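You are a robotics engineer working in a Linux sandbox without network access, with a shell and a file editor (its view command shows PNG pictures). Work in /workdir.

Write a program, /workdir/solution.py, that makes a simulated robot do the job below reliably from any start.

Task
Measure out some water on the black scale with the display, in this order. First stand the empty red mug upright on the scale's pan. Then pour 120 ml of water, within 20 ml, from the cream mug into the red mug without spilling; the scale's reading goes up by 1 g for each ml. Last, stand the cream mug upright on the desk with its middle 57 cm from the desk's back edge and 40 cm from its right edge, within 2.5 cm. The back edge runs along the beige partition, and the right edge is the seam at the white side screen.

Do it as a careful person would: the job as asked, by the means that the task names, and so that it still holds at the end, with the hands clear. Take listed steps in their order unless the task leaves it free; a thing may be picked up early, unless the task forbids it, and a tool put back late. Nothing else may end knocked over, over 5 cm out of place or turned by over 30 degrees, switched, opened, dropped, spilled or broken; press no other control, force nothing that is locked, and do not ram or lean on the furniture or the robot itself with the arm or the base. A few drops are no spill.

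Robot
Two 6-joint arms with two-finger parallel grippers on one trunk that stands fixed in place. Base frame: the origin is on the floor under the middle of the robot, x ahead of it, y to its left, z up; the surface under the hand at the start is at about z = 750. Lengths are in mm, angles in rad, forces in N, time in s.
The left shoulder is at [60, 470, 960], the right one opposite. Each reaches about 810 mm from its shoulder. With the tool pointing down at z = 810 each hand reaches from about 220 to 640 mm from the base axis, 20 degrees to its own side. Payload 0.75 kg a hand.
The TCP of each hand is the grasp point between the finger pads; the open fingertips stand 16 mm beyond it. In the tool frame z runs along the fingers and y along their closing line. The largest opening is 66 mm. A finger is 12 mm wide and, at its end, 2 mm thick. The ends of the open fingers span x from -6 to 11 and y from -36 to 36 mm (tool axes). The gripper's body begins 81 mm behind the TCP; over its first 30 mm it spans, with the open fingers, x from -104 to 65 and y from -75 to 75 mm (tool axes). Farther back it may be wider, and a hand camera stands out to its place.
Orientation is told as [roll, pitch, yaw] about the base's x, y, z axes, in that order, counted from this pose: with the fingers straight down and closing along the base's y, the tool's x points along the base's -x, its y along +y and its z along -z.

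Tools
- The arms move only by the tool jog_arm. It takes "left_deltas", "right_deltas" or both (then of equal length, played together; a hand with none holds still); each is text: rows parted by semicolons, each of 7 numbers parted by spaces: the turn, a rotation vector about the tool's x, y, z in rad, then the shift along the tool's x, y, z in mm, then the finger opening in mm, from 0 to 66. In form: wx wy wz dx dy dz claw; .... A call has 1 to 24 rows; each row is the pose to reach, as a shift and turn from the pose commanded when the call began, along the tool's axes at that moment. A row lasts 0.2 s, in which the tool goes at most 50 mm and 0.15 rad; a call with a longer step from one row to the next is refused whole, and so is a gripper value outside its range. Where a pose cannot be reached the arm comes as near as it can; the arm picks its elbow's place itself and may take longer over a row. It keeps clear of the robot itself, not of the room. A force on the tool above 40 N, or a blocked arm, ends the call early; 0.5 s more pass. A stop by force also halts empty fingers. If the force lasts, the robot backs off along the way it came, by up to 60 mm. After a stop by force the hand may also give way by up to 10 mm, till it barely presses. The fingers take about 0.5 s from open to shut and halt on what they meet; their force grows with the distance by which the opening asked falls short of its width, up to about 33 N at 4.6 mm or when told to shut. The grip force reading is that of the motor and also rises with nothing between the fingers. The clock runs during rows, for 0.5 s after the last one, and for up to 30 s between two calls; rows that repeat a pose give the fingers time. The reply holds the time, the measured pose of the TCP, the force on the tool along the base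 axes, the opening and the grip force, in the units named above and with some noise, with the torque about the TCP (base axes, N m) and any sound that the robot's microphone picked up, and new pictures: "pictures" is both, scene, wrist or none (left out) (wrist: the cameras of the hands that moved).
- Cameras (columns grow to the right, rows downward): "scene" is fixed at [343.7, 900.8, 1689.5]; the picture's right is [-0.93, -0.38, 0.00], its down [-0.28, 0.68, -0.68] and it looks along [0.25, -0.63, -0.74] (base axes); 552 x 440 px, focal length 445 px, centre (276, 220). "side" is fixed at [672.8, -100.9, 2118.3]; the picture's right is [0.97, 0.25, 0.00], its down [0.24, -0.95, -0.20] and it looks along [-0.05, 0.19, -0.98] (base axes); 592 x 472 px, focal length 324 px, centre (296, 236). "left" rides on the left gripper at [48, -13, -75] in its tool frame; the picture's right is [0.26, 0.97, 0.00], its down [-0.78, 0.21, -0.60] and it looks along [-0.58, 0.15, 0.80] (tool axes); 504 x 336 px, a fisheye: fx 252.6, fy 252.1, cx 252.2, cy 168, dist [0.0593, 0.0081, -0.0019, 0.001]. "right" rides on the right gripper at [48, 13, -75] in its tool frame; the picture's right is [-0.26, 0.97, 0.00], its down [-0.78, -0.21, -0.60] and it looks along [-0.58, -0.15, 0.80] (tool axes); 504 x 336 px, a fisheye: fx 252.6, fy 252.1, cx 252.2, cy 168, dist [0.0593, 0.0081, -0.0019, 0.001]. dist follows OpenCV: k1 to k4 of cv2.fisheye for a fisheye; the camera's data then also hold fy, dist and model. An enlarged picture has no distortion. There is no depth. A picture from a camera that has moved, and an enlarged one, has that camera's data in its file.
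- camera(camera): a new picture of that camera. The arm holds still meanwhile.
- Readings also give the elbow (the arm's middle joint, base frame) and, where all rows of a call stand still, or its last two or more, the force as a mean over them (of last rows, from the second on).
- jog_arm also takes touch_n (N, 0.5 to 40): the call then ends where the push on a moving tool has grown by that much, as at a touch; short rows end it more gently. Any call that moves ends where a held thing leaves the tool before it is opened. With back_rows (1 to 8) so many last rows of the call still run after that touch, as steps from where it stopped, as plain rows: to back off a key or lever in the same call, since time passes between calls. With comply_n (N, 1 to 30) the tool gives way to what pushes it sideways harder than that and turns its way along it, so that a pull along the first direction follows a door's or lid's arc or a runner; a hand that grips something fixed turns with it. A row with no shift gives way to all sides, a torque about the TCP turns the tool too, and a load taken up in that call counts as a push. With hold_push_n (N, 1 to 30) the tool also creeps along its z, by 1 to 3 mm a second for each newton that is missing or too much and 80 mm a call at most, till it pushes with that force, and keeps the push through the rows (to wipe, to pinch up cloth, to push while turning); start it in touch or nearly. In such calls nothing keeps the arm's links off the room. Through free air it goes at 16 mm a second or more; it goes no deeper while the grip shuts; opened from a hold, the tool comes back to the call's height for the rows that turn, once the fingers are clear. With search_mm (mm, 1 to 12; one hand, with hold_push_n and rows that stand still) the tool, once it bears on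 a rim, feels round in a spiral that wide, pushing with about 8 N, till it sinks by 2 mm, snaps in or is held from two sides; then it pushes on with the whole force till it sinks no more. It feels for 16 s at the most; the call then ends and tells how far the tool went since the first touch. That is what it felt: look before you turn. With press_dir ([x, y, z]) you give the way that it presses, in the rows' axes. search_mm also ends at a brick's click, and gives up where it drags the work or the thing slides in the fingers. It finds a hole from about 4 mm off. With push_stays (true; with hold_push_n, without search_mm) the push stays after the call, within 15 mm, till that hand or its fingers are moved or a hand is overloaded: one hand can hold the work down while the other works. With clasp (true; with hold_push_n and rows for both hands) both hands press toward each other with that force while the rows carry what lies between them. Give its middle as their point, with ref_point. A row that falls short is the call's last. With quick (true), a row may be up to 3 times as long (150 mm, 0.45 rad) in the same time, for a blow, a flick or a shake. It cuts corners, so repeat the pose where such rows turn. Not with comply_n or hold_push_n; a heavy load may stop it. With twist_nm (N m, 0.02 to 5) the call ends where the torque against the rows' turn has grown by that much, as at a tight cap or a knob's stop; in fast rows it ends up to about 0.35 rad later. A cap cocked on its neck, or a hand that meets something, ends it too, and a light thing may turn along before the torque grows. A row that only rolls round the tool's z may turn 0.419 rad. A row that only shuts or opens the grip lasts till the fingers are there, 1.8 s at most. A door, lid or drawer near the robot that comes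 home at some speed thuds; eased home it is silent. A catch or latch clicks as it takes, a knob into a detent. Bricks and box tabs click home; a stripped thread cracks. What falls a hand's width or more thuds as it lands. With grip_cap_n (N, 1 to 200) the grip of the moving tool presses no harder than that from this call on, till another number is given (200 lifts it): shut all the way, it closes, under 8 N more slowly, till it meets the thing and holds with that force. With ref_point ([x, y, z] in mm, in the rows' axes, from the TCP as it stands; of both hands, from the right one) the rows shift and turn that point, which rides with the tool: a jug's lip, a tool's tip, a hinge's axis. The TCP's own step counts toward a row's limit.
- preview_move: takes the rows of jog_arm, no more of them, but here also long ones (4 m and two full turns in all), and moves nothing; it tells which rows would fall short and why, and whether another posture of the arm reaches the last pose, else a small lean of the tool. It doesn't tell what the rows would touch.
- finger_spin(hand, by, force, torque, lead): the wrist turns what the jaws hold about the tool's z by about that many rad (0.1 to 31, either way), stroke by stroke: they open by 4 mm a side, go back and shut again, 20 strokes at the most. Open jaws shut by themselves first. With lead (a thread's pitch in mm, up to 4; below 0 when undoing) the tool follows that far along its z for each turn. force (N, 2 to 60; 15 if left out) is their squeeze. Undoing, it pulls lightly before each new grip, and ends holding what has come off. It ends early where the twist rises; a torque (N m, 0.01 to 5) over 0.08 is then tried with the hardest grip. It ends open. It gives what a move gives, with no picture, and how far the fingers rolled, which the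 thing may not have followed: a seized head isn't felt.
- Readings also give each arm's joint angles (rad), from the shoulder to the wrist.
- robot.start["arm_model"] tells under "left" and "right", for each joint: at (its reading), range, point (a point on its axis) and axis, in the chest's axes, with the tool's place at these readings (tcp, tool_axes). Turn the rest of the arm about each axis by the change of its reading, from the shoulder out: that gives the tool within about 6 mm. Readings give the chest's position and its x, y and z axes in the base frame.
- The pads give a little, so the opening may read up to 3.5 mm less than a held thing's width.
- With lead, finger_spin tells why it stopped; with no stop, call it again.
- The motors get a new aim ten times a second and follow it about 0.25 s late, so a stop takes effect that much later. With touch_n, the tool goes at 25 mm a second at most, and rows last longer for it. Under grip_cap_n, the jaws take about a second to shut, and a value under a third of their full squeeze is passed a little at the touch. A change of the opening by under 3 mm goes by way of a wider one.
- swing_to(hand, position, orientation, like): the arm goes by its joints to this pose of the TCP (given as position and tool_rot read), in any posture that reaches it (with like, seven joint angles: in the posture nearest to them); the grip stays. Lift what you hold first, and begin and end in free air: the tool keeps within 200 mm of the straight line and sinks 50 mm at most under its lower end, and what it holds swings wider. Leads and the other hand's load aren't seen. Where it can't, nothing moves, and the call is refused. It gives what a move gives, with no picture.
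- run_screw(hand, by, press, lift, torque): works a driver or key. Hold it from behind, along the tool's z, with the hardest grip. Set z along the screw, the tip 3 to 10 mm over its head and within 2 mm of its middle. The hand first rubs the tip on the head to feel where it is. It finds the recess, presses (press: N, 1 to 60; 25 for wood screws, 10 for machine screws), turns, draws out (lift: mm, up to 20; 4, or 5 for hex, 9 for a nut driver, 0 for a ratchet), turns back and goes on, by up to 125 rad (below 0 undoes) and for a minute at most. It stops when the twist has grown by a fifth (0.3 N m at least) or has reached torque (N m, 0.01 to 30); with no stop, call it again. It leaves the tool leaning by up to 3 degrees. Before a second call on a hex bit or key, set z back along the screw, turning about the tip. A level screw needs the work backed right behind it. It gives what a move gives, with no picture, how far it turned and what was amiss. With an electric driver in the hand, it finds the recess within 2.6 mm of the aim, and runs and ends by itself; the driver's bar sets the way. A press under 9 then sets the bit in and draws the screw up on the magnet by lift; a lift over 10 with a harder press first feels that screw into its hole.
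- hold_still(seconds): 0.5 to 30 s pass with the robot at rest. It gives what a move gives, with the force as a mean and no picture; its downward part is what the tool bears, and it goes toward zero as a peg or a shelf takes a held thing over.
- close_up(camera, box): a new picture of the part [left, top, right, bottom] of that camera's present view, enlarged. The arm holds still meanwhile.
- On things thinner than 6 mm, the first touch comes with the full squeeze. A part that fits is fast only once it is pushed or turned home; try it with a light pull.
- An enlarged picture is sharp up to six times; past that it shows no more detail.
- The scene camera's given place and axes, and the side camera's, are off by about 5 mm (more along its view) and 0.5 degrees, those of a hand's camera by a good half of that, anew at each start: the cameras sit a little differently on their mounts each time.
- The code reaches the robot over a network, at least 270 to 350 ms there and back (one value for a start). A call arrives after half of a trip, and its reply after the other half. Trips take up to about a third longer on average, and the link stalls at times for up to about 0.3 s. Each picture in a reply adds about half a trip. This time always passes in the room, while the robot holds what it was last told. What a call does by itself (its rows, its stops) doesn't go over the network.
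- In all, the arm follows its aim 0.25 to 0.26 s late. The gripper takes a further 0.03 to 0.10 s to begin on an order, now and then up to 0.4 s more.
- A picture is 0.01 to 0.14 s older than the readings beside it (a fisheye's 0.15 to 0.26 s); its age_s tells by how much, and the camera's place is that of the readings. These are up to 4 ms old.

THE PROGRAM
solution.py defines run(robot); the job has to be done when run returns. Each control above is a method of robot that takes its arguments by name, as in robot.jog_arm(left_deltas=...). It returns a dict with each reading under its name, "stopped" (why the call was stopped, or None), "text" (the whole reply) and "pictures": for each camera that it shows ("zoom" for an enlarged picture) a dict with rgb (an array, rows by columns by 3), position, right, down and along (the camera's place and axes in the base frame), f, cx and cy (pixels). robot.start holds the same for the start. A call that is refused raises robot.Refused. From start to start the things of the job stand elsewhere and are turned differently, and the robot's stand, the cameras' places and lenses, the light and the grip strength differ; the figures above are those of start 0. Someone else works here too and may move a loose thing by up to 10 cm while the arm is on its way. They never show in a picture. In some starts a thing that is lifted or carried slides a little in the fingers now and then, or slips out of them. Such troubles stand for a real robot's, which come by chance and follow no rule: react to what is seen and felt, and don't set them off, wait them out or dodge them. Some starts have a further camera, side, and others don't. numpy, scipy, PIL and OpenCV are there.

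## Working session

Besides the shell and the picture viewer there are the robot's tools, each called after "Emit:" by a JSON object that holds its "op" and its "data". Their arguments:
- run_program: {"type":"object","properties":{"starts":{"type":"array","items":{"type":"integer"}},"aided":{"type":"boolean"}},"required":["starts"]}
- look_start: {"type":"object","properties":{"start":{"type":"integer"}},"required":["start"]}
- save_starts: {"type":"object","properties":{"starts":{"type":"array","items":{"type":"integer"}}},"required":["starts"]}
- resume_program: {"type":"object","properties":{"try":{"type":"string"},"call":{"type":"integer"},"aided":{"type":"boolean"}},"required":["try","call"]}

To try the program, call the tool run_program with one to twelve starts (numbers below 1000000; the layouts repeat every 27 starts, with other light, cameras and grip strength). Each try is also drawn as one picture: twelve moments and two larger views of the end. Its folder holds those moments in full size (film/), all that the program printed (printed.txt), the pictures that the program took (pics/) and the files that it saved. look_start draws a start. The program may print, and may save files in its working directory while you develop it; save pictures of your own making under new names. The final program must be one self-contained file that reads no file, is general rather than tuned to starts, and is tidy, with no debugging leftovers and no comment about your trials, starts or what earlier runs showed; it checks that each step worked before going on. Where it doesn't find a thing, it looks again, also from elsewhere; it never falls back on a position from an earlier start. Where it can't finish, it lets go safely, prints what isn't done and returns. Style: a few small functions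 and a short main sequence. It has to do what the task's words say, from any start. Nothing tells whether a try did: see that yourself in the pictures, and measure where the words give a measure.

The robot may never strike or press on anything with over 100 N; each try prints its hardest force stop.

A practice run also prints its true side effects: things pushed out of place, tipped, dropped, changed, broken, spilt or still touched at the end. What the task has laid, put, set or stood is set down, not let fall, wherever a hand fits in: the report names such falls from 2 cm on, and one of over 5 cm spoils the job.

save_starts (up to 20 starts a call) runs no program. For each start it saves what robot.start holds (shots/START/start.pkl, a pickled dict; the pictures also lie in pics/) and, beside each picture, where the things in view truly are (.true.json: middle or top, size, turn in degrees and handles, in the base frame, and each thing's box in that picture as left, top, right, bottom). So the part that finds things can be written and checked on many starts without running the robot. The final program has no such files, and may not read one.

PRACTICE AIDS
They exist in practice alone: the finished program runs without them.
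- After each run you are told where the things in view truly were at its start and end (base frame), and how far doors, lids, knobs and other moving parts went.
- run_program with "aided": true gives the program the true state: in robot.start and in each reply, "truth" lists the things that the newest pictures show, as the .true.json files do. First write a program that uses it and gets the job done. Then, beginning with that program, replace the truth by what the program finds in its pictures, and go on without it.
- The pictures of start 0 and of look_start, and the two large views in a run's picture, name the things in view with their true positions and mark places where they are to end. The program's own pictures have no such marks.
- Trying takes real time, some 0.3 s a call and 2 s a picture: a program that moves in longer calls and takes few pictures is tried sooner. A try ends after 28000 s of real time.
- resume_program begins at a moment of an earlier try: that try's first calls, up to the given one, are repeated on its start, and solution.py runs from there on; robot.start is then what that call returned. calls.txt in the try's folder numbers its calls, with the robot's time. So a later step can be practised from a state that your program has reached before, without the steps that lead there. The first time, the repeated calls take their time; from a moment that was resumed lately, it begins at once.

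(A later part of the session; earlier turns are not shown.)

```bash
cd /workdir; ls; cat build.sh; wc -l src/*; cat src/a_head.py src/f_job.py src/g_main.py
```

```text
build.sh
dev
old
pics
runs
shots
solution.py
src
start0
tmp
#!/bin/sh
cd /workdir
if [ "$1" = final ]; then cat src/[a-g]_*.py > solution.py
else cat src/[a-g]_*.py dev/rec.py dev/trace.py > solution.py; for x in "$@"; do echo "$x" >> solution.py; done; fi
python -c "import ast;ast.parse(open('/workdir/solution.py').read())"
   83 src/a_head.py
  399 src/b_vision.py
  206 src/c_arm.py
  161 src/d_sight.py
  183 src/e_plan.py
  374 src/f_job.py
   18 src/g_main.py
 1424 total
"""Stand the red mug on the scale, pour 120 ml into it from the cream mug, and set the cream mug down at its mark.

Lengths are in mm, angles in rad, and places are in the robot's base frame.
"""
import collections
import contextlib
import copy
import itertools

import cv2
import numpy as np
from scipy.ndimage import gaussian_filter1d, maximum_filter, uniform_filter1d
from scipy.spatial.distance import cdist
from scipy.spatial.transform import Rotation

AMOUNT, FROM_BACK, FROM_RIGHT = 120, 570.0, 400.0
DESK_Z, SCALE_Z = 750.0, 768.0
MUG_R, MUG_H, WALL_R, HANDLE_R = 39.0, 95.0, 37.0, 77.0
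EMPTY_MASS, FULL_MASS, POURED_MASS = 0.3, 0.55, 0.43
SCALE_HALF, DISPLAY_HALF = np.array([110.0, 85.0]), np.array([12.0, 30.0])
PAN_AT, DISPLAY_AT = np.array([18.0, 0.0, 0.0]), np.array([-86.5, 0.0, 0.0])
SCREEN_LENGTH, SCREEN_H = 505.0, 200.0
PLATFORM_X, PLATFORM_Z = 165.0, 835.0
X, Y, Z = np.eye(3)
DOWN = np.diag([-1.0, 1.0, -1.0])
CUBE = np.array(list(itertools.product((-1.0, 1.0), repeat=3)))
DEG = np.pi / 180


class Failure(Exception):
    """The job cannot be finished."""


class Mishap(Failure):
    """Something went amiss that another try may mend."""


# ---------------------------------------------------------------- geometry

def norm(v):
    return np.linalg.norm(v, axis=-1)


def unit(v):
    return v / (norm(v)[..., None] + 1e-12)


def turn(vector):
    return Rotation.from_rotvec(vector).as_matrix()


def turn_of(matrix):
    return Rotation.from_matrix(matrix).as_rotvec()


def spin(axis, angle):
    c, s = np.cos(angle), np.sin(angle)
    return np.array([[c, 0, s], [0, 1, 0], [-s, 0, c]] if axis is Y else [[c, -s, 0], [s, c, 0], [0, 0, 1]])


def compose(pose, local):
    return pose[0] + pose[1] @ local[0], pose[1] @ local[1]


def between(start, end, share):
    return start[0] + share * (end[0] - start[0]), turn(share * turn_of(end[1] @ start[1].T)) @ start[1]


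def heading(angle):
    return np.stack([np.cos(angle), np.sin(angle), np.zeros_like(angle, float)], -1)


def azimuth(v):
    return np.arctan2(v[..., 1], v[..., 0])


def wrap(angle):
    return (angle + np.pi) % (2 * np.pi) - np.pi


def grid(*axes):
    return np.stack(np.meshgrid(*axes, indexing='ij'), -1).astype(float)



# ---------------------------------------------------------------- the job

ML_PER_DEGREE, FIRST_FLOW, ENOUGH = 5.8, 48.0, AMOUNT - 12


def spread_out(ranked, count):
    """The best few of some ranked poses, no two of them near each other."""
    poses = []
    for _, pose in ranked:
        if len(poses) < count and all(norm(pose[0] - other[0]) > 80 for other in poses):
            poses.append(pose)
    return poses


def short_of(flow):
    """A tilt, in degrees, that is safely short of this one, at which water flows."""
    return max(flow - 20, 34)


def burst(flow, top):
    """Rows (tilt, reach, gap) of one pour: briskly past the tilt at which water begins to flow, so that it does not
    run down the wall; then with the lip going forward as the stream thins; and back, briskly at first."""
    near, brisk = np.interp(top - flow, [6, 20], [6, -5]), min(flow + 7, top - 2)
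    tilts = np.r_[np.linspace(short_of(flow), brisk, int((brisk - short_of(flow)) / 7.5) + 2)[1:],
                  np.linspace(brisk, top, int((top - brisk) / 3.3) + 2)[1:]]
    reaches = np.interp(tilts, [short_of(flow), brisk, max(top - 5, brisk), top], [0, near, near, near + 2])
    far = 12.5 + near / 2
    return ([(tilt, reach, 10) for tilt, reach in zip(tilts, reaches)]
            + [(top, reach, 10) for reach in np.linspace(near + 4, far, 5)] + [(top - 6, far + 1, 11)]
            + list(np.linspace((top - 12, far + 1, 12), (short_of(top), 0, 14), 6)))


class Job:
    def __init__(self, robot):
        self.robot, self.arms = robot, [Arm(robot, side) for side in SHOULDER]
        self.sight = Sight(robot, self.arms)
        self.plan = Planner(self.sight)
        self.scale, self.red, self.cream = self.sight.things
        self.origin, self.barred, self.tare, self.poured, self.reached = None, False, None, 0, None

    def other(self, arm):
        return self.arms[arm is self.arms[0]]

    # ---- looking

    def middle(self):
        return np.mean([thing.p for thing in self.sight.known] or [(480, 100, DESK_Z)], axis=0) + 40 * Z

    def calibrate(self, arm):
        """Looks at the things from two sides, which tells how this arm truly stands; gives its views."""
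        views, outwards = [], azimuth(self.middle() - SHOULDER[arm.side])
        for swing, distance, height in ((0.4, 100, 1080), (-0.4, 280, 1040), (0, 200, 1120), (0.7, 300, 1100)):
            arm.travel(*arm.vantages(self.middle(), outwards + swing, distance, height)[0][1])
            view = self.sight.look(arm, first=True)[-1]
            views += [view] * (sum(view in seen for seen in self.sight.seen.values()) >= 2)
            if len(views) == 2:
                return views
        raise Mishap(f'the {arm.side} hand does not see the things')

    def glances(self, arm, target, facing, distance, height):
        """Views of a place from up to three vantages, one at a time."""
        for pose in spread_out(arm.vantages(target, facing, distance, height), 3):
            arm.travel(*pose)
            yield self.sight.look(arm)[-1]

    def survey(self):
        sight, desk, (left, right) = self.sight, self.sight.desk, self.arms
        for arm in self.arms:
            arm.park()
        views = sight.look(first=True) + self.calibrate(left)
        for thing in sight.things:
            if thing not in sight.known:
                self.locate(thing)
        for view in self.glances(left, self.scale.at([450, -250, 0]), azimuth(self.scale.R[:, 0]) - 0.3, 450, 1120):
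            views = sight.renewed(views + [view])
            if desk.find_back(views, self.scale) > 15 and desk.find_screen(views) > 0.5:
                break
        else:
            raise Failure("the desk's back edge is not to be seen")
        left.park()
        views += self.calibrate(right)
        seam = desk.at([-SCREEN_LENGTH - 70, 0, 0])
        views += [sight.take(camera, seam + CUBE * [150, 150, 0]) for camera in sight.fixed]
        for view in self.glances(right, seam, azimuth(desk.R[:, 0]), 100, 1080):
            views = sight.renewed(views + [view])
            if desk.find_back(views, self.scale) and desk.find_screen(views) and desk.find_seam(views) > 2:
                break
        else:
            raise Failure("the seam at the desk's right edge is not to be seen")
        sight.fit_desk(views)
        right.park()

    def locate(self, thing, *arms):
        """Looks at everything; if this thing is not seen, looks for it from elsewhere with a free hand."""
        self.sight.look(*arms)
        for arm in self.arms:
            if not self.sight.seen[thing] and not any(mug.holder is arm for mug in self.sight.held()):
                outwards = azimuth(self.middle() - SHOULDER[arm.side])
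                any(self.sight.seen[thing] for _ in self.glances(arm, self.middle(), outwards, 250, 1120))
                arm.park()
        if not self.sight.seen[thing]:
            raise Mishap(f'the {thing.name} is not to be seen')

    # ---- handling a mug

    def fetch(self, mug, onward):
        """Picks a mug up in the way that best suits what comes next, whose table onward gives."""
        for _ in range(6):
            later = onward()
            later = later - min(later.min(), 99)
            costs = self.plan.picking(mug) + later
            if costs.min() > RELAY_COST and self.relay(mug, later, costs.min()):
                continue
            if costs.min() == np.inf:
                raise Failure(f'there is no way to take the {mug.name}')
            row, column = np.unravel_index(np.argmin(costs), costs.shape)
            hold, grip, was = self.plan.holds[row], azimuth(mug.R[:, 0]) + ANGLES[column], mug.at(HANDLE_R * X)
            self.other(hold.arm).park()
            hold.arm.travel(*compose((mug.p + ABOVE * Z, spin(Z, grip)), hold.pose))
            self.locate(mug, hold.arm)
            p, R = compose((mug.p, spin(Z, grip)), hold.pose)
            if norm(mug.at(HANDLE_R * X) - was) < 25 and norm(hold.arm.pose()[0] - ABOVE * Z - p) < 25:
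                return self.take(mug, hold.arm, p, R)
        raise Mishap(f'the {mug.name} does not stay where it is seen')

    def take(self, mug, arm, p, R):
        arm.opening = 36
        arm.settle(p + 42 * Z, R)
        arm.move(p, R, speed=60, learn=0)
        arm.grip(0)
        if not 2.5 < arm.gap < 15:
            raise Mishap(f'the fingers missed the rim of the {mug.name}')
        self.origin, self.barred = (mug.p, mug.R), False
        mug.note_hold(arm)
        self.lift(mug, p, R)
        self.check_hold(mug)

    def lift(self, mug, p, R):
        """Lifts a mug a little; if it is too far out for the shoulder to raise, first draws it nearer along the desk."""
        arm = mug.holder
        too_far = min((moments(arm.side, arm.joints, mug.mass)[1] - SURE_MOMENT) * 450, 70)
        if too_far > 5:
            arm.load, p = mug.mass / 4, p + too_far * unit((SHOULDER[arm.side] - p) * [1, 1, 0])
            arm.move(p, R, speed=30, learn=0)
        arm.load = mug.mass
        arm.move(p + (CARRY_Z - DESK_Z) * Z, R, speed=50)

    def check_hold(self, mug, *helpers):
        """Sees how a mug lies in the fingers now."""
        self.sight.look(mug.holder, *helpers)
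        if mug.holder.gap < 2.5 or not self.sight.seen[mug]:
            raise Mishap(f'the {mug.name} is not in the hand as it should be')

    def carry(self, mug, pose):
        for way in self.plan.route(mug, pose):
            p, R = compose(way, mug.hold)
            now = mug.holder.pose()
            if norm(p - now[0]) + 100 * norm(turn_of(R @ now[1].T)) > 12:
                mug.holder.move(p, R, speed=90)

    def put(self, mug, place, wish=0, middle=0.0):
        """Stands the held mug on the place that this function gives; middle is that far towards its handle."""
        arm = mug.holder
        for _ in range(4):
            foot = place()
            costs = self.plan.standing(mug, arm, mug.hold, foot, False) + self.plan.handle_room(mug, foot) + wish
            if costs.min() == np.inf:
                raise Mishap(f'the {arm.side} hand cannot set the {mug.name} down at {foot.round()}')
            R = spin(Z, ANGLES[np.argmin(costs)])
            self.carry(mug, (np.r_[(foot - middle * R[:, 0])[:2], CARRY_Z], R))
            self.check_hold(mug)
            if norm((mug.at(middle * X) - place())[:2]) < 20:
                self.set_down(mug, place() - middle * R[:, 0], R)
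                return self.locate(mug, arm)
        raise Mishap(f'the {mug.name} does not get to its place')

    def set_down(self, mug, foot, R):
        """Lowers the held mug till it stands, lets the surface take its weight, and lets go."""
        arm = mug.holder
        arm.settle(*compose((foot + 12 * Z, R), mug.hold), speed=50)
        with contextlib.suppress(Mishap):
            for arm.load in (arm.load, 0.0):
                arm.move(*compose((foot - 2 * Z, R), mug.hold), speed=25, learn=0)
        mug.stand(foot, R)
        self.let_go(arm)

    def let_go(self, arm):
        arm.load = 0.0
        arm.grip(36)
        p, R = arm.pose()
        arm.move(*arm.raised(p, R, p[2] + ABOVE), speed=70, learn=0)
        arm.grip(WIDE)

    def put_back(self, mug):
        """Stands the held mug where it was taken from; on the nearest free spot if the way back was barred before.
        If the mug is gone, notes where it may have landed."""
        mug.holder.grip(0)
        mug.ride()
        foot = np.r_[mug.p[:2], SCALE_Z if self.scale.covers(mug.p) else DESK_Z]
        upright = spin(Z, azimuth(mug.R[:, 0] + np.cross(mug.R[:, 1], Z)))
        if mug.holder.gap < 2.5:
            return mug.stand(foot, upright)
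        if self.barred:
            spots = [spot for spot in self.plan.free_spots(mug, self.sight.look())
                     if self.plan.room(spot + SHELL @ upright.T, mug) > 10
                     and strain(mug.holder.side, *compose((spot, upright), mug.hold)) < np.inf]
            self.origin = min(spots, key=lambda spot: norm(spot - foot), default=self.origin[0]), upright
        if self.barred or norm(foot - self.origin[0]) > 75 or foot[2] > self.origin[0][2] + 5:
            self.barred, (foot, upright) = True, self.origin
            self.carry(mug, (foot + 20 * Z, upright))
        self.set_down(mug, foot, upright)

    def recover(self):
        """Empties the hands and takes them clear."""
        for arm in self.arms:
            if not any(mug.holder is arm for mug in self.sight.held()):
                if arm.opening < WIDE:
                    self.let_go(arm)
                arm.park()
        for mug in self.sight.held():
            self.put_back(mug)
            self.recover()

    def persist(self, step):
        for tries_left in range(4, -1, -1):
            try:
                if tries_left < 4:
                    self.recover()
                return step()
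            except Mishap as mishap:
                if not tries_left:
                    raise
                print(f'Trying again, since {mishap}.')

    def relay(self, mug, later, direct):
        """Stands a mug where it can be taken better, if that is worth it; tells whether it did."""
        picking, options = self.plan.picking(mug), []
        spots = self.plan.free_spots(mug, self.sight.look())
        reach = np.max([norm(spots - shoulder) for shoulder in SHOULDER.values()], axis=0) + 0.2 * norm(spots - mug.p)
        for spot in spots[np.argsort(reach)[:10]]:
            wish = (self.plan.stands(mug, spot, True) + later[:, :, None]).min((0, 1))
            putting = self.plan.putting(mug, spot, wish)
            options.append(((picking + putting).min(), spot, wish, putting))
        cost, spot, wish, putting = min(options, key=lambda option: option[0], default=[np.inf] * 4)
        if not cost + RELAY_COST / 2 < direct:
            return False
        self.fetch(mug, lambda: putting)
        self.put(mug, lambda: spot, relative(wish).clip(0, RELAY_COST))
        return True

    # ---- the steps

    def on_pan(self):
        offset = (self.red.p - self.scale.at(PAN_AT)) @ self.scale.R
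        return np.abs(offset[:2]).max() < 33 and abs(offset[2]) < 5

    def stand_red(self):
        plan, red = self.plan, self.red
        self.locate(red)
        if self.on_pan():
            return
        pan = self.scale.at(PAN_AT)
        shoulder = min(SHOULDER.values(), key=lambda shoulder: norm(shoulder - pan))
        nearer = unit((shoulder - pan) * [1, 1, 0]) * np.interp(norm((shoulder - pan)[:2]), [590, 670], [0, 24])
        fetching = (plan.picking(self.cream) + plan.free_lip).min(1).clip(0, RELAY_COST)
        serving = (plan.serving(pan + nearer) + fetching[:, None]).min(0)
        wish = relative((serving + apart_from_handle(ANGLES[:, None] - ANGLES, 70)).min(1)).clip(0, RELAY_COST)
        self.fetch(red, lambda: plan.putting(red, self.scale.at(PAN_AT) + nearer, wish))
        self.put(red, lambda: self.scale.at(PAN_AT) + nearer, wish)
        if not self.on_pan():
            raise Mishap('the red mug does not stand on the pan')

    def clear_of_red_handle(self):
        return apart_from_handle(ANGLES - azimuth(self.red.R[:, 0]), 70)

    def weigh(self, watcher, outlooks):
        """The scale's reading once it is steady; the free hand moves on to other outlooks if it cannot be read."""
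        readings = []
        for _ in range(10):
            self.robot.hold_still(seconds=1.0)
            readings.append(self.sight.grams([watcher]))
            if readings[-1] is None and outlooks:
                watcher.travel(*outlooks.pop(0))
                self.sight.look(watcher)
            elif len(readings) > 1 and None not in readings[-2:] and abs(readings[-1] - readings[-2]) <= 2:
                return readings[-1]
        raise Mishap('the display cannot be read')

    def flow_tilt(self):
        """The tilt, in degrees, from which on water flows."""
        return self.reached or FIRST_FLOW + self.poured / ML_PER_DEGREE

    def pouring_poses(self, back, rows):
        arm, hold = self.cream.holder, pouring_hold(self.cream.hold)
        middling, *poses = (compose(tilted(self.red.p, back, *row), hold) for row in [[55], *rows])
        return arm.spared(poses) if arm.overloaded(middling, POURED_MASS) else poses

    def ready(self, back, watcher):
        """Brings the cream mug's lip over the red mug, tilted short of flowing, and sees that it is there."""
        arm, rows = self.cream.holder, [[short_of(self.flow_tilt())]]
        for _ in range(3):
            was = self.red.p
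            arm.settle(*self.pouring_poses(back, rows)[0], speed=60)
            self.check_hold(self.cream, watcher)
            if not self.sight.seen[self.red] or not self.on_pan() or norm(self.red.p - was) > 25:
                raise Mishap('the red mug is no longer where it was')
            if self.cream.hold[0][2] > MUG_H + 3:
                raise Mishap('the cream mug is sliding out of the fingers')
            (p, R), now = self.pouring_poses(back, rows)[0], arm.pose()
            if norm(now[0] - p) < 6 and norm(turn_of(now[1] @ R.T)) < 4 * DEG:
                return

    def tip(self, back, watcher):
        """One pour, to a tilt that should about give what is missing; notes the tilt that it truly reached."""
        arm, flow = self.cream.holder, self.flow_tilt()
        top = flow + min((AMOUNT - self.poured) / ML_PER_DEGREE, 19)
        path, steepest = arm.solve(self.pouring_poses(back, burst(flow, top))), self.pouring_poses(back, [[top]])[0][1]
        self.reached = None
        arm.follow(path, learn=0)
        self.check_hold(self.cream, watcher)
        self.reached = np.arccos((steepest @ self.cream.hold[1].T)[2, 2]) / DEG

    def withdraw(self, back):
        """Rights the cream mug beside the red one; first swings it nearer by the wrist if the shoulder needs that."""
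        arm = self.cream.holder
        self.other(arm).park()
        if arm.overloaded(arm.pose(), arm.load):
            arm.swing(55 * DEG * np.sign(np.cross(arm.pose()[1][:, 2], heading(back))[2]))
        arm.move(*compose(beside(self.red.p, back, arm), pouring_hold(self.cream.hold)), speed=50)

    def measure_out(self, back):
        """Pours and weighs by turns till the amount is there; leaves the cream mug upright beside the red one."""
        cream, arm, watcher = self.cream, self.cream.holder, self.other(self.cream.holder)
        outlooks = spread_out(self.plan.outlooks(watcher, back), 4)
        if outlooks:
            watcher.travel(*outlooks.pop(0))
        self.check_hold(cream, watcher)
        grams = self.weigh(watcher, outlooks)
        self.tare = self.tare or grams
        self.poured = grams - self.tare
        arm.move(*compose(beside(self.red.p, back, arm), pouring_hold(cream.hold)), speed=80)
        try:
            while self.poured < ENOUGH and self.flow_tilt() < 95:
                self.ready(back, watcher)
                self.tip(back, watcher)
                self.poured = self.weigh(watcher, outlooks) - self.tare
                arm.load = cream.mass = FULL_MASS - self.poured / 1000
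        finally:
            self.withdraw(back)

    def pour(self):
        plan, red, cream = self.plan, self.red, self.cream
        self.stand_red()
        if self.poured >= ENOUGH:
            return
        self.fetch(cream, lambda: (plan.serving(red.p) + self.clear_of_red_handle()).min(1)[:, None] + plan.free_lip)
        costs = plan.pouring(cream.holder, cream.hold, red.p) + self.clear_of_red_handle()
        if costs.min() == np.inf:
            raise Mishap('the red mug cannot be reached with this hold')
        back = ANGLES[np.argmin(costs)]
        p, R = beside(red.p, back, cream.holder)
        self.carry(cream, (np.r_[p[:2], CARRY_Z], R @ spin(Z, -back_of(cream.hold))))
        self.measure_out(back)

    def set_aside(self):
        cream, mark, middle = self.cream, self.sight.mark, (HANDLE_R - MUG_R) / 4
        if not cream.holder:
            self.locate(cream)
            self.fetch(cream, lambda: self.plan.putting(cream, mark()))
        self.put(cream, mark, middle=middle)
        if norm(cream.at(middle * X) - mark()) > 10:
            raise Mishap('the cream mug does not stand on its mark')


def run(robot):
    job = Job(robot)
    steps = [('finding the things and the edges of the desk', job.survey),
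             ('standing the red mug on the scale', job.stand_red),
             ('pouring the water', job.pour),
             ('standing the cream mug on its mark', job.set_aside)]
    try:
        while steps:
            job.persist(steps[0][1])
            steps.pop(0)
    except Failure as failure:
        print(f'Not done, since {failure}: {"; ".join(name for name, _ in steps)}.')
    with contextlib.suppress(Failure):
        job.persist(job.recover)
    verdict = '' if abs(job.poured - AMOUNT) <= 20 else ' That is not the amount that was asked for.'
    print(f'The scale shows {job.poured} ml in the red mug.{verdict}')
```

```bash
cd /workdir; cat src/c_arm.py src/d_sight.py
```

```text
# ---------------------------------------------------------------- the arms

MIRROR = {'left': np.array([-1, 1, 1, -1, 1, -1]), 'right': np.ones(6)}
SHOULDER = {'left': np.array([60.0, 470.0, 960.0]), 'right': np.array([60.0, -470.0, 960.0])}
UPPER_ARM, KINK, FOREARM, WRIST = 305.9, 0.1965, 300.0, 199.8
LOWEST = np.array([-3.05, -1.81, 0.03, -3.05, -1.83, -3.05])
HIGHEST = np.array([3.05, 1.22, 3.10, 3.05, 2.19, 3.05])
MASSES, EASY_MOMENT, SURE_MOMENT = np.array([0.8, 1.0, 0.45]), 1.19, 1.28
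SAG, DRAG, FRICTION = np.array([0, 0.032, 0.0135, 0, 0, 0]), 0.011, np.array([0.003, 0.010, 0.003, 0.0045, 0.004, 0.004])
ROW_TIME, WIDE, CLEAR_Z = 0.2, 66.0, 1020.0


def chain(side, joints):
    """The shoulder, elbow, wrist and TCP, and the tool's axes, at these joint angles."""
    q = joints * MIRROR[side]
    forearm = spin(Z, q[0]) @ spin(Y, q[1] + q[2])
    R = forearm @ spin(Z, q[3]) @ spin(Y, q[4]) @ spin(Z, q[5])
    links = [SHOULDER[side], UPPER_ARM * (spin(Z, q[0]) @ spin(Y, q[1] + KINK))[:, 2], FOREARM * forearm[:, 2], WRIST * R[:, 2]]
    return np.cumsum(links, axis=0), R


def forward(side, joints):
    points, R = chain(side, joints)
    return points[-1], R


def inverse(side, p, R):
    """The joint angles for a tool pose, elbow up and wrist bent down; None if it is out of reach."""
    wrist = p - WRIST * R[:, 2] - SHOULDER[side]
    cosine = (wrist @ wrist - UPPER_ARM ** 2 - FOREARM ** 2) / (2 * UPPER_ARM * FOREARM)
    if abs(cosine) > 1:
        return None
    bend, waist = np.arccos(cosine), azimuth(wrist)
    lift = np.arctan2(norm(wrist[:2]), wrist[2]) - np.arctan2(FOREARM * np.sin(bend), UPPER_ARM + FOREARM * cosine) - KINK
    M = (spin(Z, waist) @ spin(Y, lift + bend + KINK)).T @ R
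    return MIRROR[side] * [waist, lift, bend + KINK, azimuth(M[:, 2]), np.arccos(M[2, 2]), np.arctan2(M[2, 1], -M[2, 0])]


def joint_path(side, poses, stride):
    """The joint angles for a row of tool poses; None if one is out of reach or a joint would jump between two."""
    path = [inverse(side, *pose) for pose in poses]
    if any(joints is None for joints in path) or np.abs(np.diff(path, axis=0)).max() > stride:
        return None
    return path


def moments(side, joints, load=0.0, place=None):
    """What gravity asks of each joint, in kg m, with a load at this place or else at the TCP."""
    points = chain(side, joints)[0]
    radii = np.r_[points, [points[-1] if place is None else place]] @ heading(joints[0] * MIRROR[side][0]) / 1000
    return np.array([0, *((radii[1:] - radius) @ [*MASSES, load] for radius in radii[:2]), 0, 0, 0])


def tool(facing, lean=0.0):
    """Tool axes with the camera looking towards this azimuth and the fingers leaning that way from straight down."""
    return spin(Z, facing) @ spin(Y, -lean) @ DOWN


def eased(seconds):
    count = max(1, int(np.ceil(seconds / ROW_TIME)))
    return (1 - np.cos(np.pi * np.arange(1, count + 1) / count)) / 2


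def strain(side, p, R, load=0.0, place=None):
    """How awkward and heavy a tool pose is: 0 for an easy one, infinite for one beyond the joints or near a dead point."""
    joints = inverse(side, p, R)
    if joints is None:
        return np.inf
    margins = np.r_[np.minimum(joints - LOWEST, HIGHEST - joints) - 0.15, joints[2] - 0.85, joints[4] - 0.25]
    heavy = (max(moments(side, joints, load, place)[1] - EASY_MOMENT, 0) / 0.06) ** 2
    return np.inf if margins.min() < 0 else np.clip(1 - margins / 0.5, 0, 1) ** 2 @ [1, 1, 1, 1, 1, 1, 5, 1] + heavy


class Arm:
    """One arm. Poses are true ones: its joints' offsets, sag and friction are made up for here."""

    def __init__(self, robot, side):
        self.robot, self.side = robot, side
        self.offsets, self.play, self.bias = np.zeros((3, 6))
        self.opening, self.load = WIDE, 0.0
        self.note(robot.start)
        self.take_bearings()

    def note(self, reply):
        self.joints = np.delete(reply[self.side + '_joint angles'], 2)
        self.gap = reply[self.side + '_opening']

    def pose(self):
        return forward(self.side, self.joints + self.offsets + self.play)

    def take_bearings(self):
        """Commands the pose that the arm has, since rows count from the commanded one."""
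        self.command = self.joints - SAG * moments(self.side, self.joints, self.load)
        p, R = forward(self.side, self.command)
        with contextlib.suppress(self.robot.Refused):
            self.note(self.robot.swing_to(hand=self.side, position=p.tolist(), like=np.insert(self.command, 2, 0).tolist(),
                                          orientation=Rotation.from_matrix(R @ DOWN).as_euler('xyz').tolist()))

    def jog(self, commands):
        """Plays joint commands as rows."""
        poses = [forward(self.side, self.command)]
        for command in commands:
            start, end = poses[-1], forward(self.side, command)
            count = int(max(norm(end[0] - start[0]) / 49, norm(turn_of(end[1] @ start[1].T)) / 0.148)) + 1
            poses += [between(start, end, k / count) for k in range(1, count + 1)]
        for first in range(0, len(poses) - 1, 24):
            p0, R0 = poses[first]
            rows = [[*turn_of(R0.T @ R), *(R0.T @ (p - p0)), self.opening] for p, R in poses[first + 1:first + 25]]
            text = '; '.join(' '.join(f'{value:.5f}' for value in row) for row in rows)
            reply = self.robot.jog_arm(**{self.side + '_deltas': text})
            self.note(reply)
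            if reply['stopped']:
                self.take_bearings()
                raise Mishap(f'the {self.side} arm was stopped: {reply["stopped"]}')
        self.command = commands[-1]

    def follow(self, path, rest=2, learn=0.5):
        """Goes along true joint angles, one set a row, leading each joint by its friction and easing off at the end."""
        path = np.array(path) - self.offsets - self.play
        lead, commands = np.zeros(6), []
        for joints, step in zip(path, np.diff([self.joints, *path], axis=0)):
            lead, weight = np.clip(lead + step / 0.003, -1, 1), moments(self.side, joints, self.load)
            still = joints - SAG * weight - self.bias
            commands.append(still + lead * (FRICTION + DRAG * np.abs(weight)))
        self.jog(commands + [commands[-1]] * rest + [still])
        self.bias = self.bias + learn * np.clip(self.joints - path[-1], -0.03, 0.03) * np.abs(lead)

    def solve(self, poses):
        path = joint_path(self.side, [self.pose(), *poses], 1.5)
        if path is None:
            raise Mishap(f'the {self.side} hand cannot reach {poses[-1][0].round()}')
        return path[1:]

    def move(self, p, R, speed=120.0, learn=0.5):
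        """Goes in a straight line, at this mean speed; a radian counts as 250 mm."""
        start = self.pose()
        length = max(norm(p - start[0]), 250 * norm(turn_of(R @ start[1].T)))
        self.follow(self.solve([between(start, (p, R), share) for share in eased(length / speed + 0.3)]), learn=learn)

    def settle(self, p, R, speed=120.0):
        """Goes to a pose and corrects what the arm falls short of it."""
        for _ in range(3):
            self.move(p, R, speed)
            now = self.pose()
            if norm(now[0] - p) < 3 and norm(turn_of(now[1] @ R.T)) < 0.02:
                return

    def overloaded(self, pose, load):
        """Whether the shoulder may be too weak to rise from this pose with this load."""
        joints = inverse(self.side, *pose)
        return joints is None or moments(self.side, joints, load)[1] > SURE_MOMENT

    def spared(self, poses):
        """These poses, shifted a little inwards, or as far outwards as it takes for the shoulder not to rise."""
        shifted = [self.pose()]
        for p, R in poses:
            joints = inverse(self.side, *shifted[-1])
            elbow = chain(self.side, self.joints if joints is None else joints)[0][1] - SHOULDER[self.side]
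            wrist = p - WRIST * R[:, 2] - SHOULDER[self.side]
            shift = norm(elbow[:2]) + np.sqrt(max(FOREARM ** 2 - (wrist[2] - elbow[2]) ** 2, 0)) - norm(wrist[:2])
            shifted.append((p + np.clip(shift, -7, 28) * heading(azimuth(wrist)), R))
        return shifted[1:]

    def swing(self, angle):
        """Turns the hand about the vertical through its wrist."""
        p, R = self.pose()
        turns = [spin(Z, angle * share) @ R for share in eased(abs(angle) / 0.25)]
        self.follow(self.solve([(p + WRIST * (S - R)[:, 2], S) for S in turns]), learn=0)

    def raised(self, p, R, height):
        """A pose lifted to this height, or as near to it as the arm reaches with ease."""
        poses = [(p + rise * Z, R) for rise in np.arange(height - p[2], 0, -10)]
        return next((pose for pose in poses if strain(self.side, *pose) < np.inf), (p, R))

    def travel(self, p, R):
        """Takes the empty hand to a pose by its joints, by way of a height that clears all things."""
        if self.pose()[0][2] < CLEAR_Z - 20:
            self.move(*self.raised(*self.pose(), CLEAR_Z), speed=150)
        self.play[:] = 0
        start, end = self.joints + self.offsets, inverse(self.side, *self.raised(p, R, CLEAR_Z))
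        seconds = np.max(np.abs(end - start) / [0.35, 0.35, 0.4, 0.6, 0.5, 0.5]) + 0.5
        self.follow([start + (end - start) * share for share in eased(seconds)])
        if norm(self.pose()[0] - p) > 15:
            self.move(p, R)

    def park(self):
        rest = SHOULDER[self.side] + [190, 0, 140]
        if norm(self.pose()[0] - rest) > 40:
            self.opening = WIDE
            self.travel(rest, tool(0))

    def grip(self, opening):
        self.opening = opening
        self.jog([self.command] * 4)

    def vantages(self, target, facing, distance, height):
        """Easy poses from which the hand's camera sees a point, with costs: the less, the nearer to what is asked."""
        found = []
        for swing, back in itertools.product(np.arange(-180, 180, 10) * DEG, range(75, 700, 25)):
            p = (target - back * heading(facing + swing)) * [1, 1, 0] + height * Z
            R = tool(facing + swing, np.arctan2(back, height - target[2]) - 14 * DEG)
            cost = strain(self.side, p, R) + abs(swing) / 0.4 + abs(back - distance) / 100
            if cost < np.inf and p[0] > PLATFORM_X + 30:
                found.append((cost, (p, R)))
        return sorted(found, key=lambda entry: entry[0])


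# ---------------------------------------------------------------- looking

FIXED_ERROR, HAND_ERROR = [6, 6, 8, 0.009, 0.009, 0.009], [3, 3, 3, 0.005, 0.005, 0.005]
JOINT_ERROR, PLAY = [0.04, 0.02, 0.04, 0.08, 0.04, 0.07], np.array([0.003, 0.004, 0.004, 0.012, 0.008, 0.008])
ERRORS = {'scene': FIXED_ERROR, 'side': FIXED_ERROR, 'desk': [20, 20, 0.1, 1e-4, 1e-4, 0.03],
          'left': HAND_ERROR, 'left joints': JOINT_ERROR, 'left play': PLAY,
          'right': HAND_ERROR, 'right joints': JOINT_ERROR, 'right play': PLAY}
PART = {name: slice(6 * i, 6 * i + 6) for i, name in enumerate(ERRORS)}
POSTURE_ERROR = [1.0, 1.0, 1.0, 0.003, 0.003, 0.003]


class Sight:
    """Finds the things; learns from each look how far the cameras, the arms' joints and the desk are off."""

    def __init__(self, robot, arms):
        self.robot, self.arms = robot, {arm.side: arm for arm in arms}
        self.fixed = [camera for camera in ('scene', 'side') if camera in robot.start['pictures']]
        self.errors, self.covariance = np.zeros(6 * len(ERRORS)), np.diag(np.ravel(list(ERRORS.values())) ** 2)
        for arm in arms:
            arm.offsets, arm.play = (self.errors[PART[arm.side + part]] for part in (' joints', ' play'))
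        self.scale, self.red, self.cream, self.desk = Scale(), Mug('red mug', EMPTY_MASS), Mug('cream mug', FULL_MASS), Desk()
        self.things, self.known, self.seen, self.whole, self.white = [self.scale, self.red, self.cream], [], {}, {}, {}

    def unlearn(self, name, spread):
        """Makes one kind of error independent of the others, and this uncertain."""
        part = PART[name]
        self.covariance[part] = self.covariance[:, part] = 0
        self.covariance[part, part] = np.diag(np.square(spread))

    def linked(self, body, pose_at, spread):
        """Gives a body the pose that the errors imply, and notes how it depends on them."""
        body.place(*pose_at(self.errors), spread)
        moved = [pose_at(self.errors + step) for step in 1e-4 * np.eye(len(self.errors))]
        body.links = np.array([np.r_[p - body.p, turn_of(R @ body.R.T)] for p, R in moved]).T / 1e-4
        return body

    def view(self, camera, picture, joints=None):
        """A view of a picture just taken, or of an earlier one that was taken at these joint angles."""
        def pose_at(errors):
            shift, twist = errors[PART[camera]].reshape(2, 3)
            if camera in self.fixed:
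                return picture['position'] + shift, turn(twist)
            p0, R0 = forward(camera, joints)
            p, R = forward(camera, joints + errors[PART[camera + ' joints']] + fresh * errors[PART[camera + ' play']])
            return p + R @ (R0.T @ (picture['position'] - p0) + shift), R @ turn(twist) @ R0.T

        fresh = joints is None
        joints = self.arms[camera].joints if camera in self.arms and fresh else joints
        spread = EXACT if camera in self.fixed else np.multiply(POSTURE_ERROR, 1 if fresh else 2)
        view = View(picture, self.white.setdefault(camera, white_of(picture)), self.linked(Body(Z, np.eye(3), EXACT), pose_at, spread))
        view.camera, view.joints = camera, joints
        return view

    def take(self, camera, around=None):
        """A new view; with points given, an enlarged one that shows them, if the camera can."""
        if camera in self.arms:
            self.arms[camera].note(self.robot.hold_still(seconds=0.5))
        if around is None:
            self.whole[camera] = self.robot.camera(camera=camera)['pictures'][camera]
            return self.view(camera, self.whole[camera])
        pixels = self.view(camera, self.whole[camera]).project(around)
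        size = np.array(self.whole[camera]['rgb'].shape[1::-1])
        low, high = pixels.min(0).clip(0, size - 40), pixels.max(0).clip(40, size)
        box = [int(value) for value in (*low, *np.maximum(high, low + 40))]
        return self.view(camera, self.robot.close_up(camera=camera, box=box)['pictures']['zoom'])

    def track(self, thing, views):
        """Finds a thing where it was or elsewhere on the desk; gives the views that agree on it."""
        places = grid(np.arange(140, 860, 6), np.arange(-520, 680, 6), [DESK_Z]).reshape(-1, 3)
        if thing is self.scale or self.scale in self.known:
            places[:, 2] += (SCALE_Z - DESK_Z) * (thing is self.scale or self.scale.covers(places))
        finds = []
        for view in views:
            trials = [fitted(thing, thing.p, thing.R, view)] if thing in self.known else []
            if not any(trial.share > 0.6 for trial in trials):
                trials += [fitted(thing, *pose, view) for pose in thing.candidates(view, places)]
            finds += [(trial, view) for trial in trials if trial.share > 0.3]

        def backing(find):
            return {view: trial.share for trial, view in sorted(finds, key=lambda other: other[0].share)
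                    if norm(trial.p - find[0].p) < 20}

        def merit(find):
            nearness = 1 + 2 * (norm(find[0].p - find[1].mount.p) < 200)
            return sum(backing(find).values()) + 0.2 * nearness * find[0].share

        best = max(finds, key=merit, default=None)
        if best is None or sum(backing(best).values()) < 0.5:
            return []
        thing.place(best[0].p, best[0].R, thing.spread)
        self.known = list(dict.fromkeys([*self.known, thing]))
        return list(backing(best))

    def held(self):
        return [mug for mug in (self.red, self.cream) if mug.holder]

    def learn(self, pairs):
        """Fits things and cameras together, and takes over what that tells about the errors."""
        bodies = list(dict.fromkeys(body for thing, view in pairs for body in (thing, view.mount)))
        links = np.concatenate([getattr(body, 'links', np.zeros((6, len(self.errors)))) for body in bodies])
        before = links @ self.covariance @ links.T + np.diag(np.concatenate([body.spread for body in bodies]) ** 2)
        shares, after = adjust(pairs, bodies, before)
        gain = self.covariance @ links.T @ np.linalg.inv(before)
        change = gain @ np.concatenate([body.drift() for body in bodies])
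        self.errors += change
        self.covariance += np.diag((0.05 * change) ** 2) - gain @ (before - after) @ gain.T
        return shares

    def look(self, *arms, first=False):
        """Finds all things anew with the fixed cameras and these arms' ones; at first, these need aiming."""
        for arm in arms:
            arm.play[:] = 0
            self.unlearn(arm.side + ' play', PLAY * (1 + 5 * arm.load))
        for mug in self.held():
            mug.ride()
        around = None if first else np.concatenate([thing.p + 160 * CUBE for thing in self.things])
        views = [self.take(camera, around) for camera in self.fixed] + [self.take(arm.side) for arm in arms]
        for mug in self.held():
            mug.ride()
        for view in views[1:] if first and self.known else []:
            aim(view, self.known, (2.5 if view.camera in self.fixed else 11) * DEG)
            adjust([(thing, view) for thing in self.known], [view.mount], np.diag([10, 10, 10, 0.1, 0.1, 0.1]) ** 2)
        self.seen = {thing: self.track(thing, views if self.known or not first else views[:1]) for thing in self.things}
        pairs = [(thing, view) for thing in self.things for view in self.seen[thing]]
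        if any(first or view.camera in self.arms for _, view in pairs):
            self.learn(pairs)
        elif pairs:
            things = [thing for thing in self.things if self.seen[thing]]
            adjust(pairs, things, np.diag(np.ravel([thing.spread for thing in things]) ** 2))
        for mug in (self.red, self.cream):
            if mug.holder:
                mug.note_hold(mug.holder)
            elif self.seen[mug]:
                mug.find_handle(self.seen[mug])
        return views

    def renewed(self, views):
        return [self.view(view.camera, view.picture, view.joints) for view in views]

    def fit_desk(self, views):
        """Fits the desk's edges; from here on the fixed cameras and the desk count as known."""
        p, R = self.desk.p, self.desk.R
        self.linked(self.desk, lambda errors: (p + errors[PART['desk']][:3], turn(errors[PART['desk']][3:]) @ R), EXACT)
        self.learn([(self.desk, view) for view in self.renewed(views)])
        for camera in self.fixed:
            self.unlearn(camera, np.zeros(6))

    def mark(self):
        """Where the cream mug is to end."""
        return self.desk.at([-FROM_BACK, FROM_RIGHT, 0])

    def grams(self, arms):
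        """What the scale shows to the first camera that sees it clearly; None if none does."""
        for camera in [arm.side for arm in arms] + self.fixed:
            view = self.take(camera, self.scale.at(DISPLAY_AT + CUBE * [40, 55, 0]))
            value, match = fitted(self.scale, self.scale.p, self.scale.R, view).display(view)
            if match > 0.8:
                return value
        return None
```

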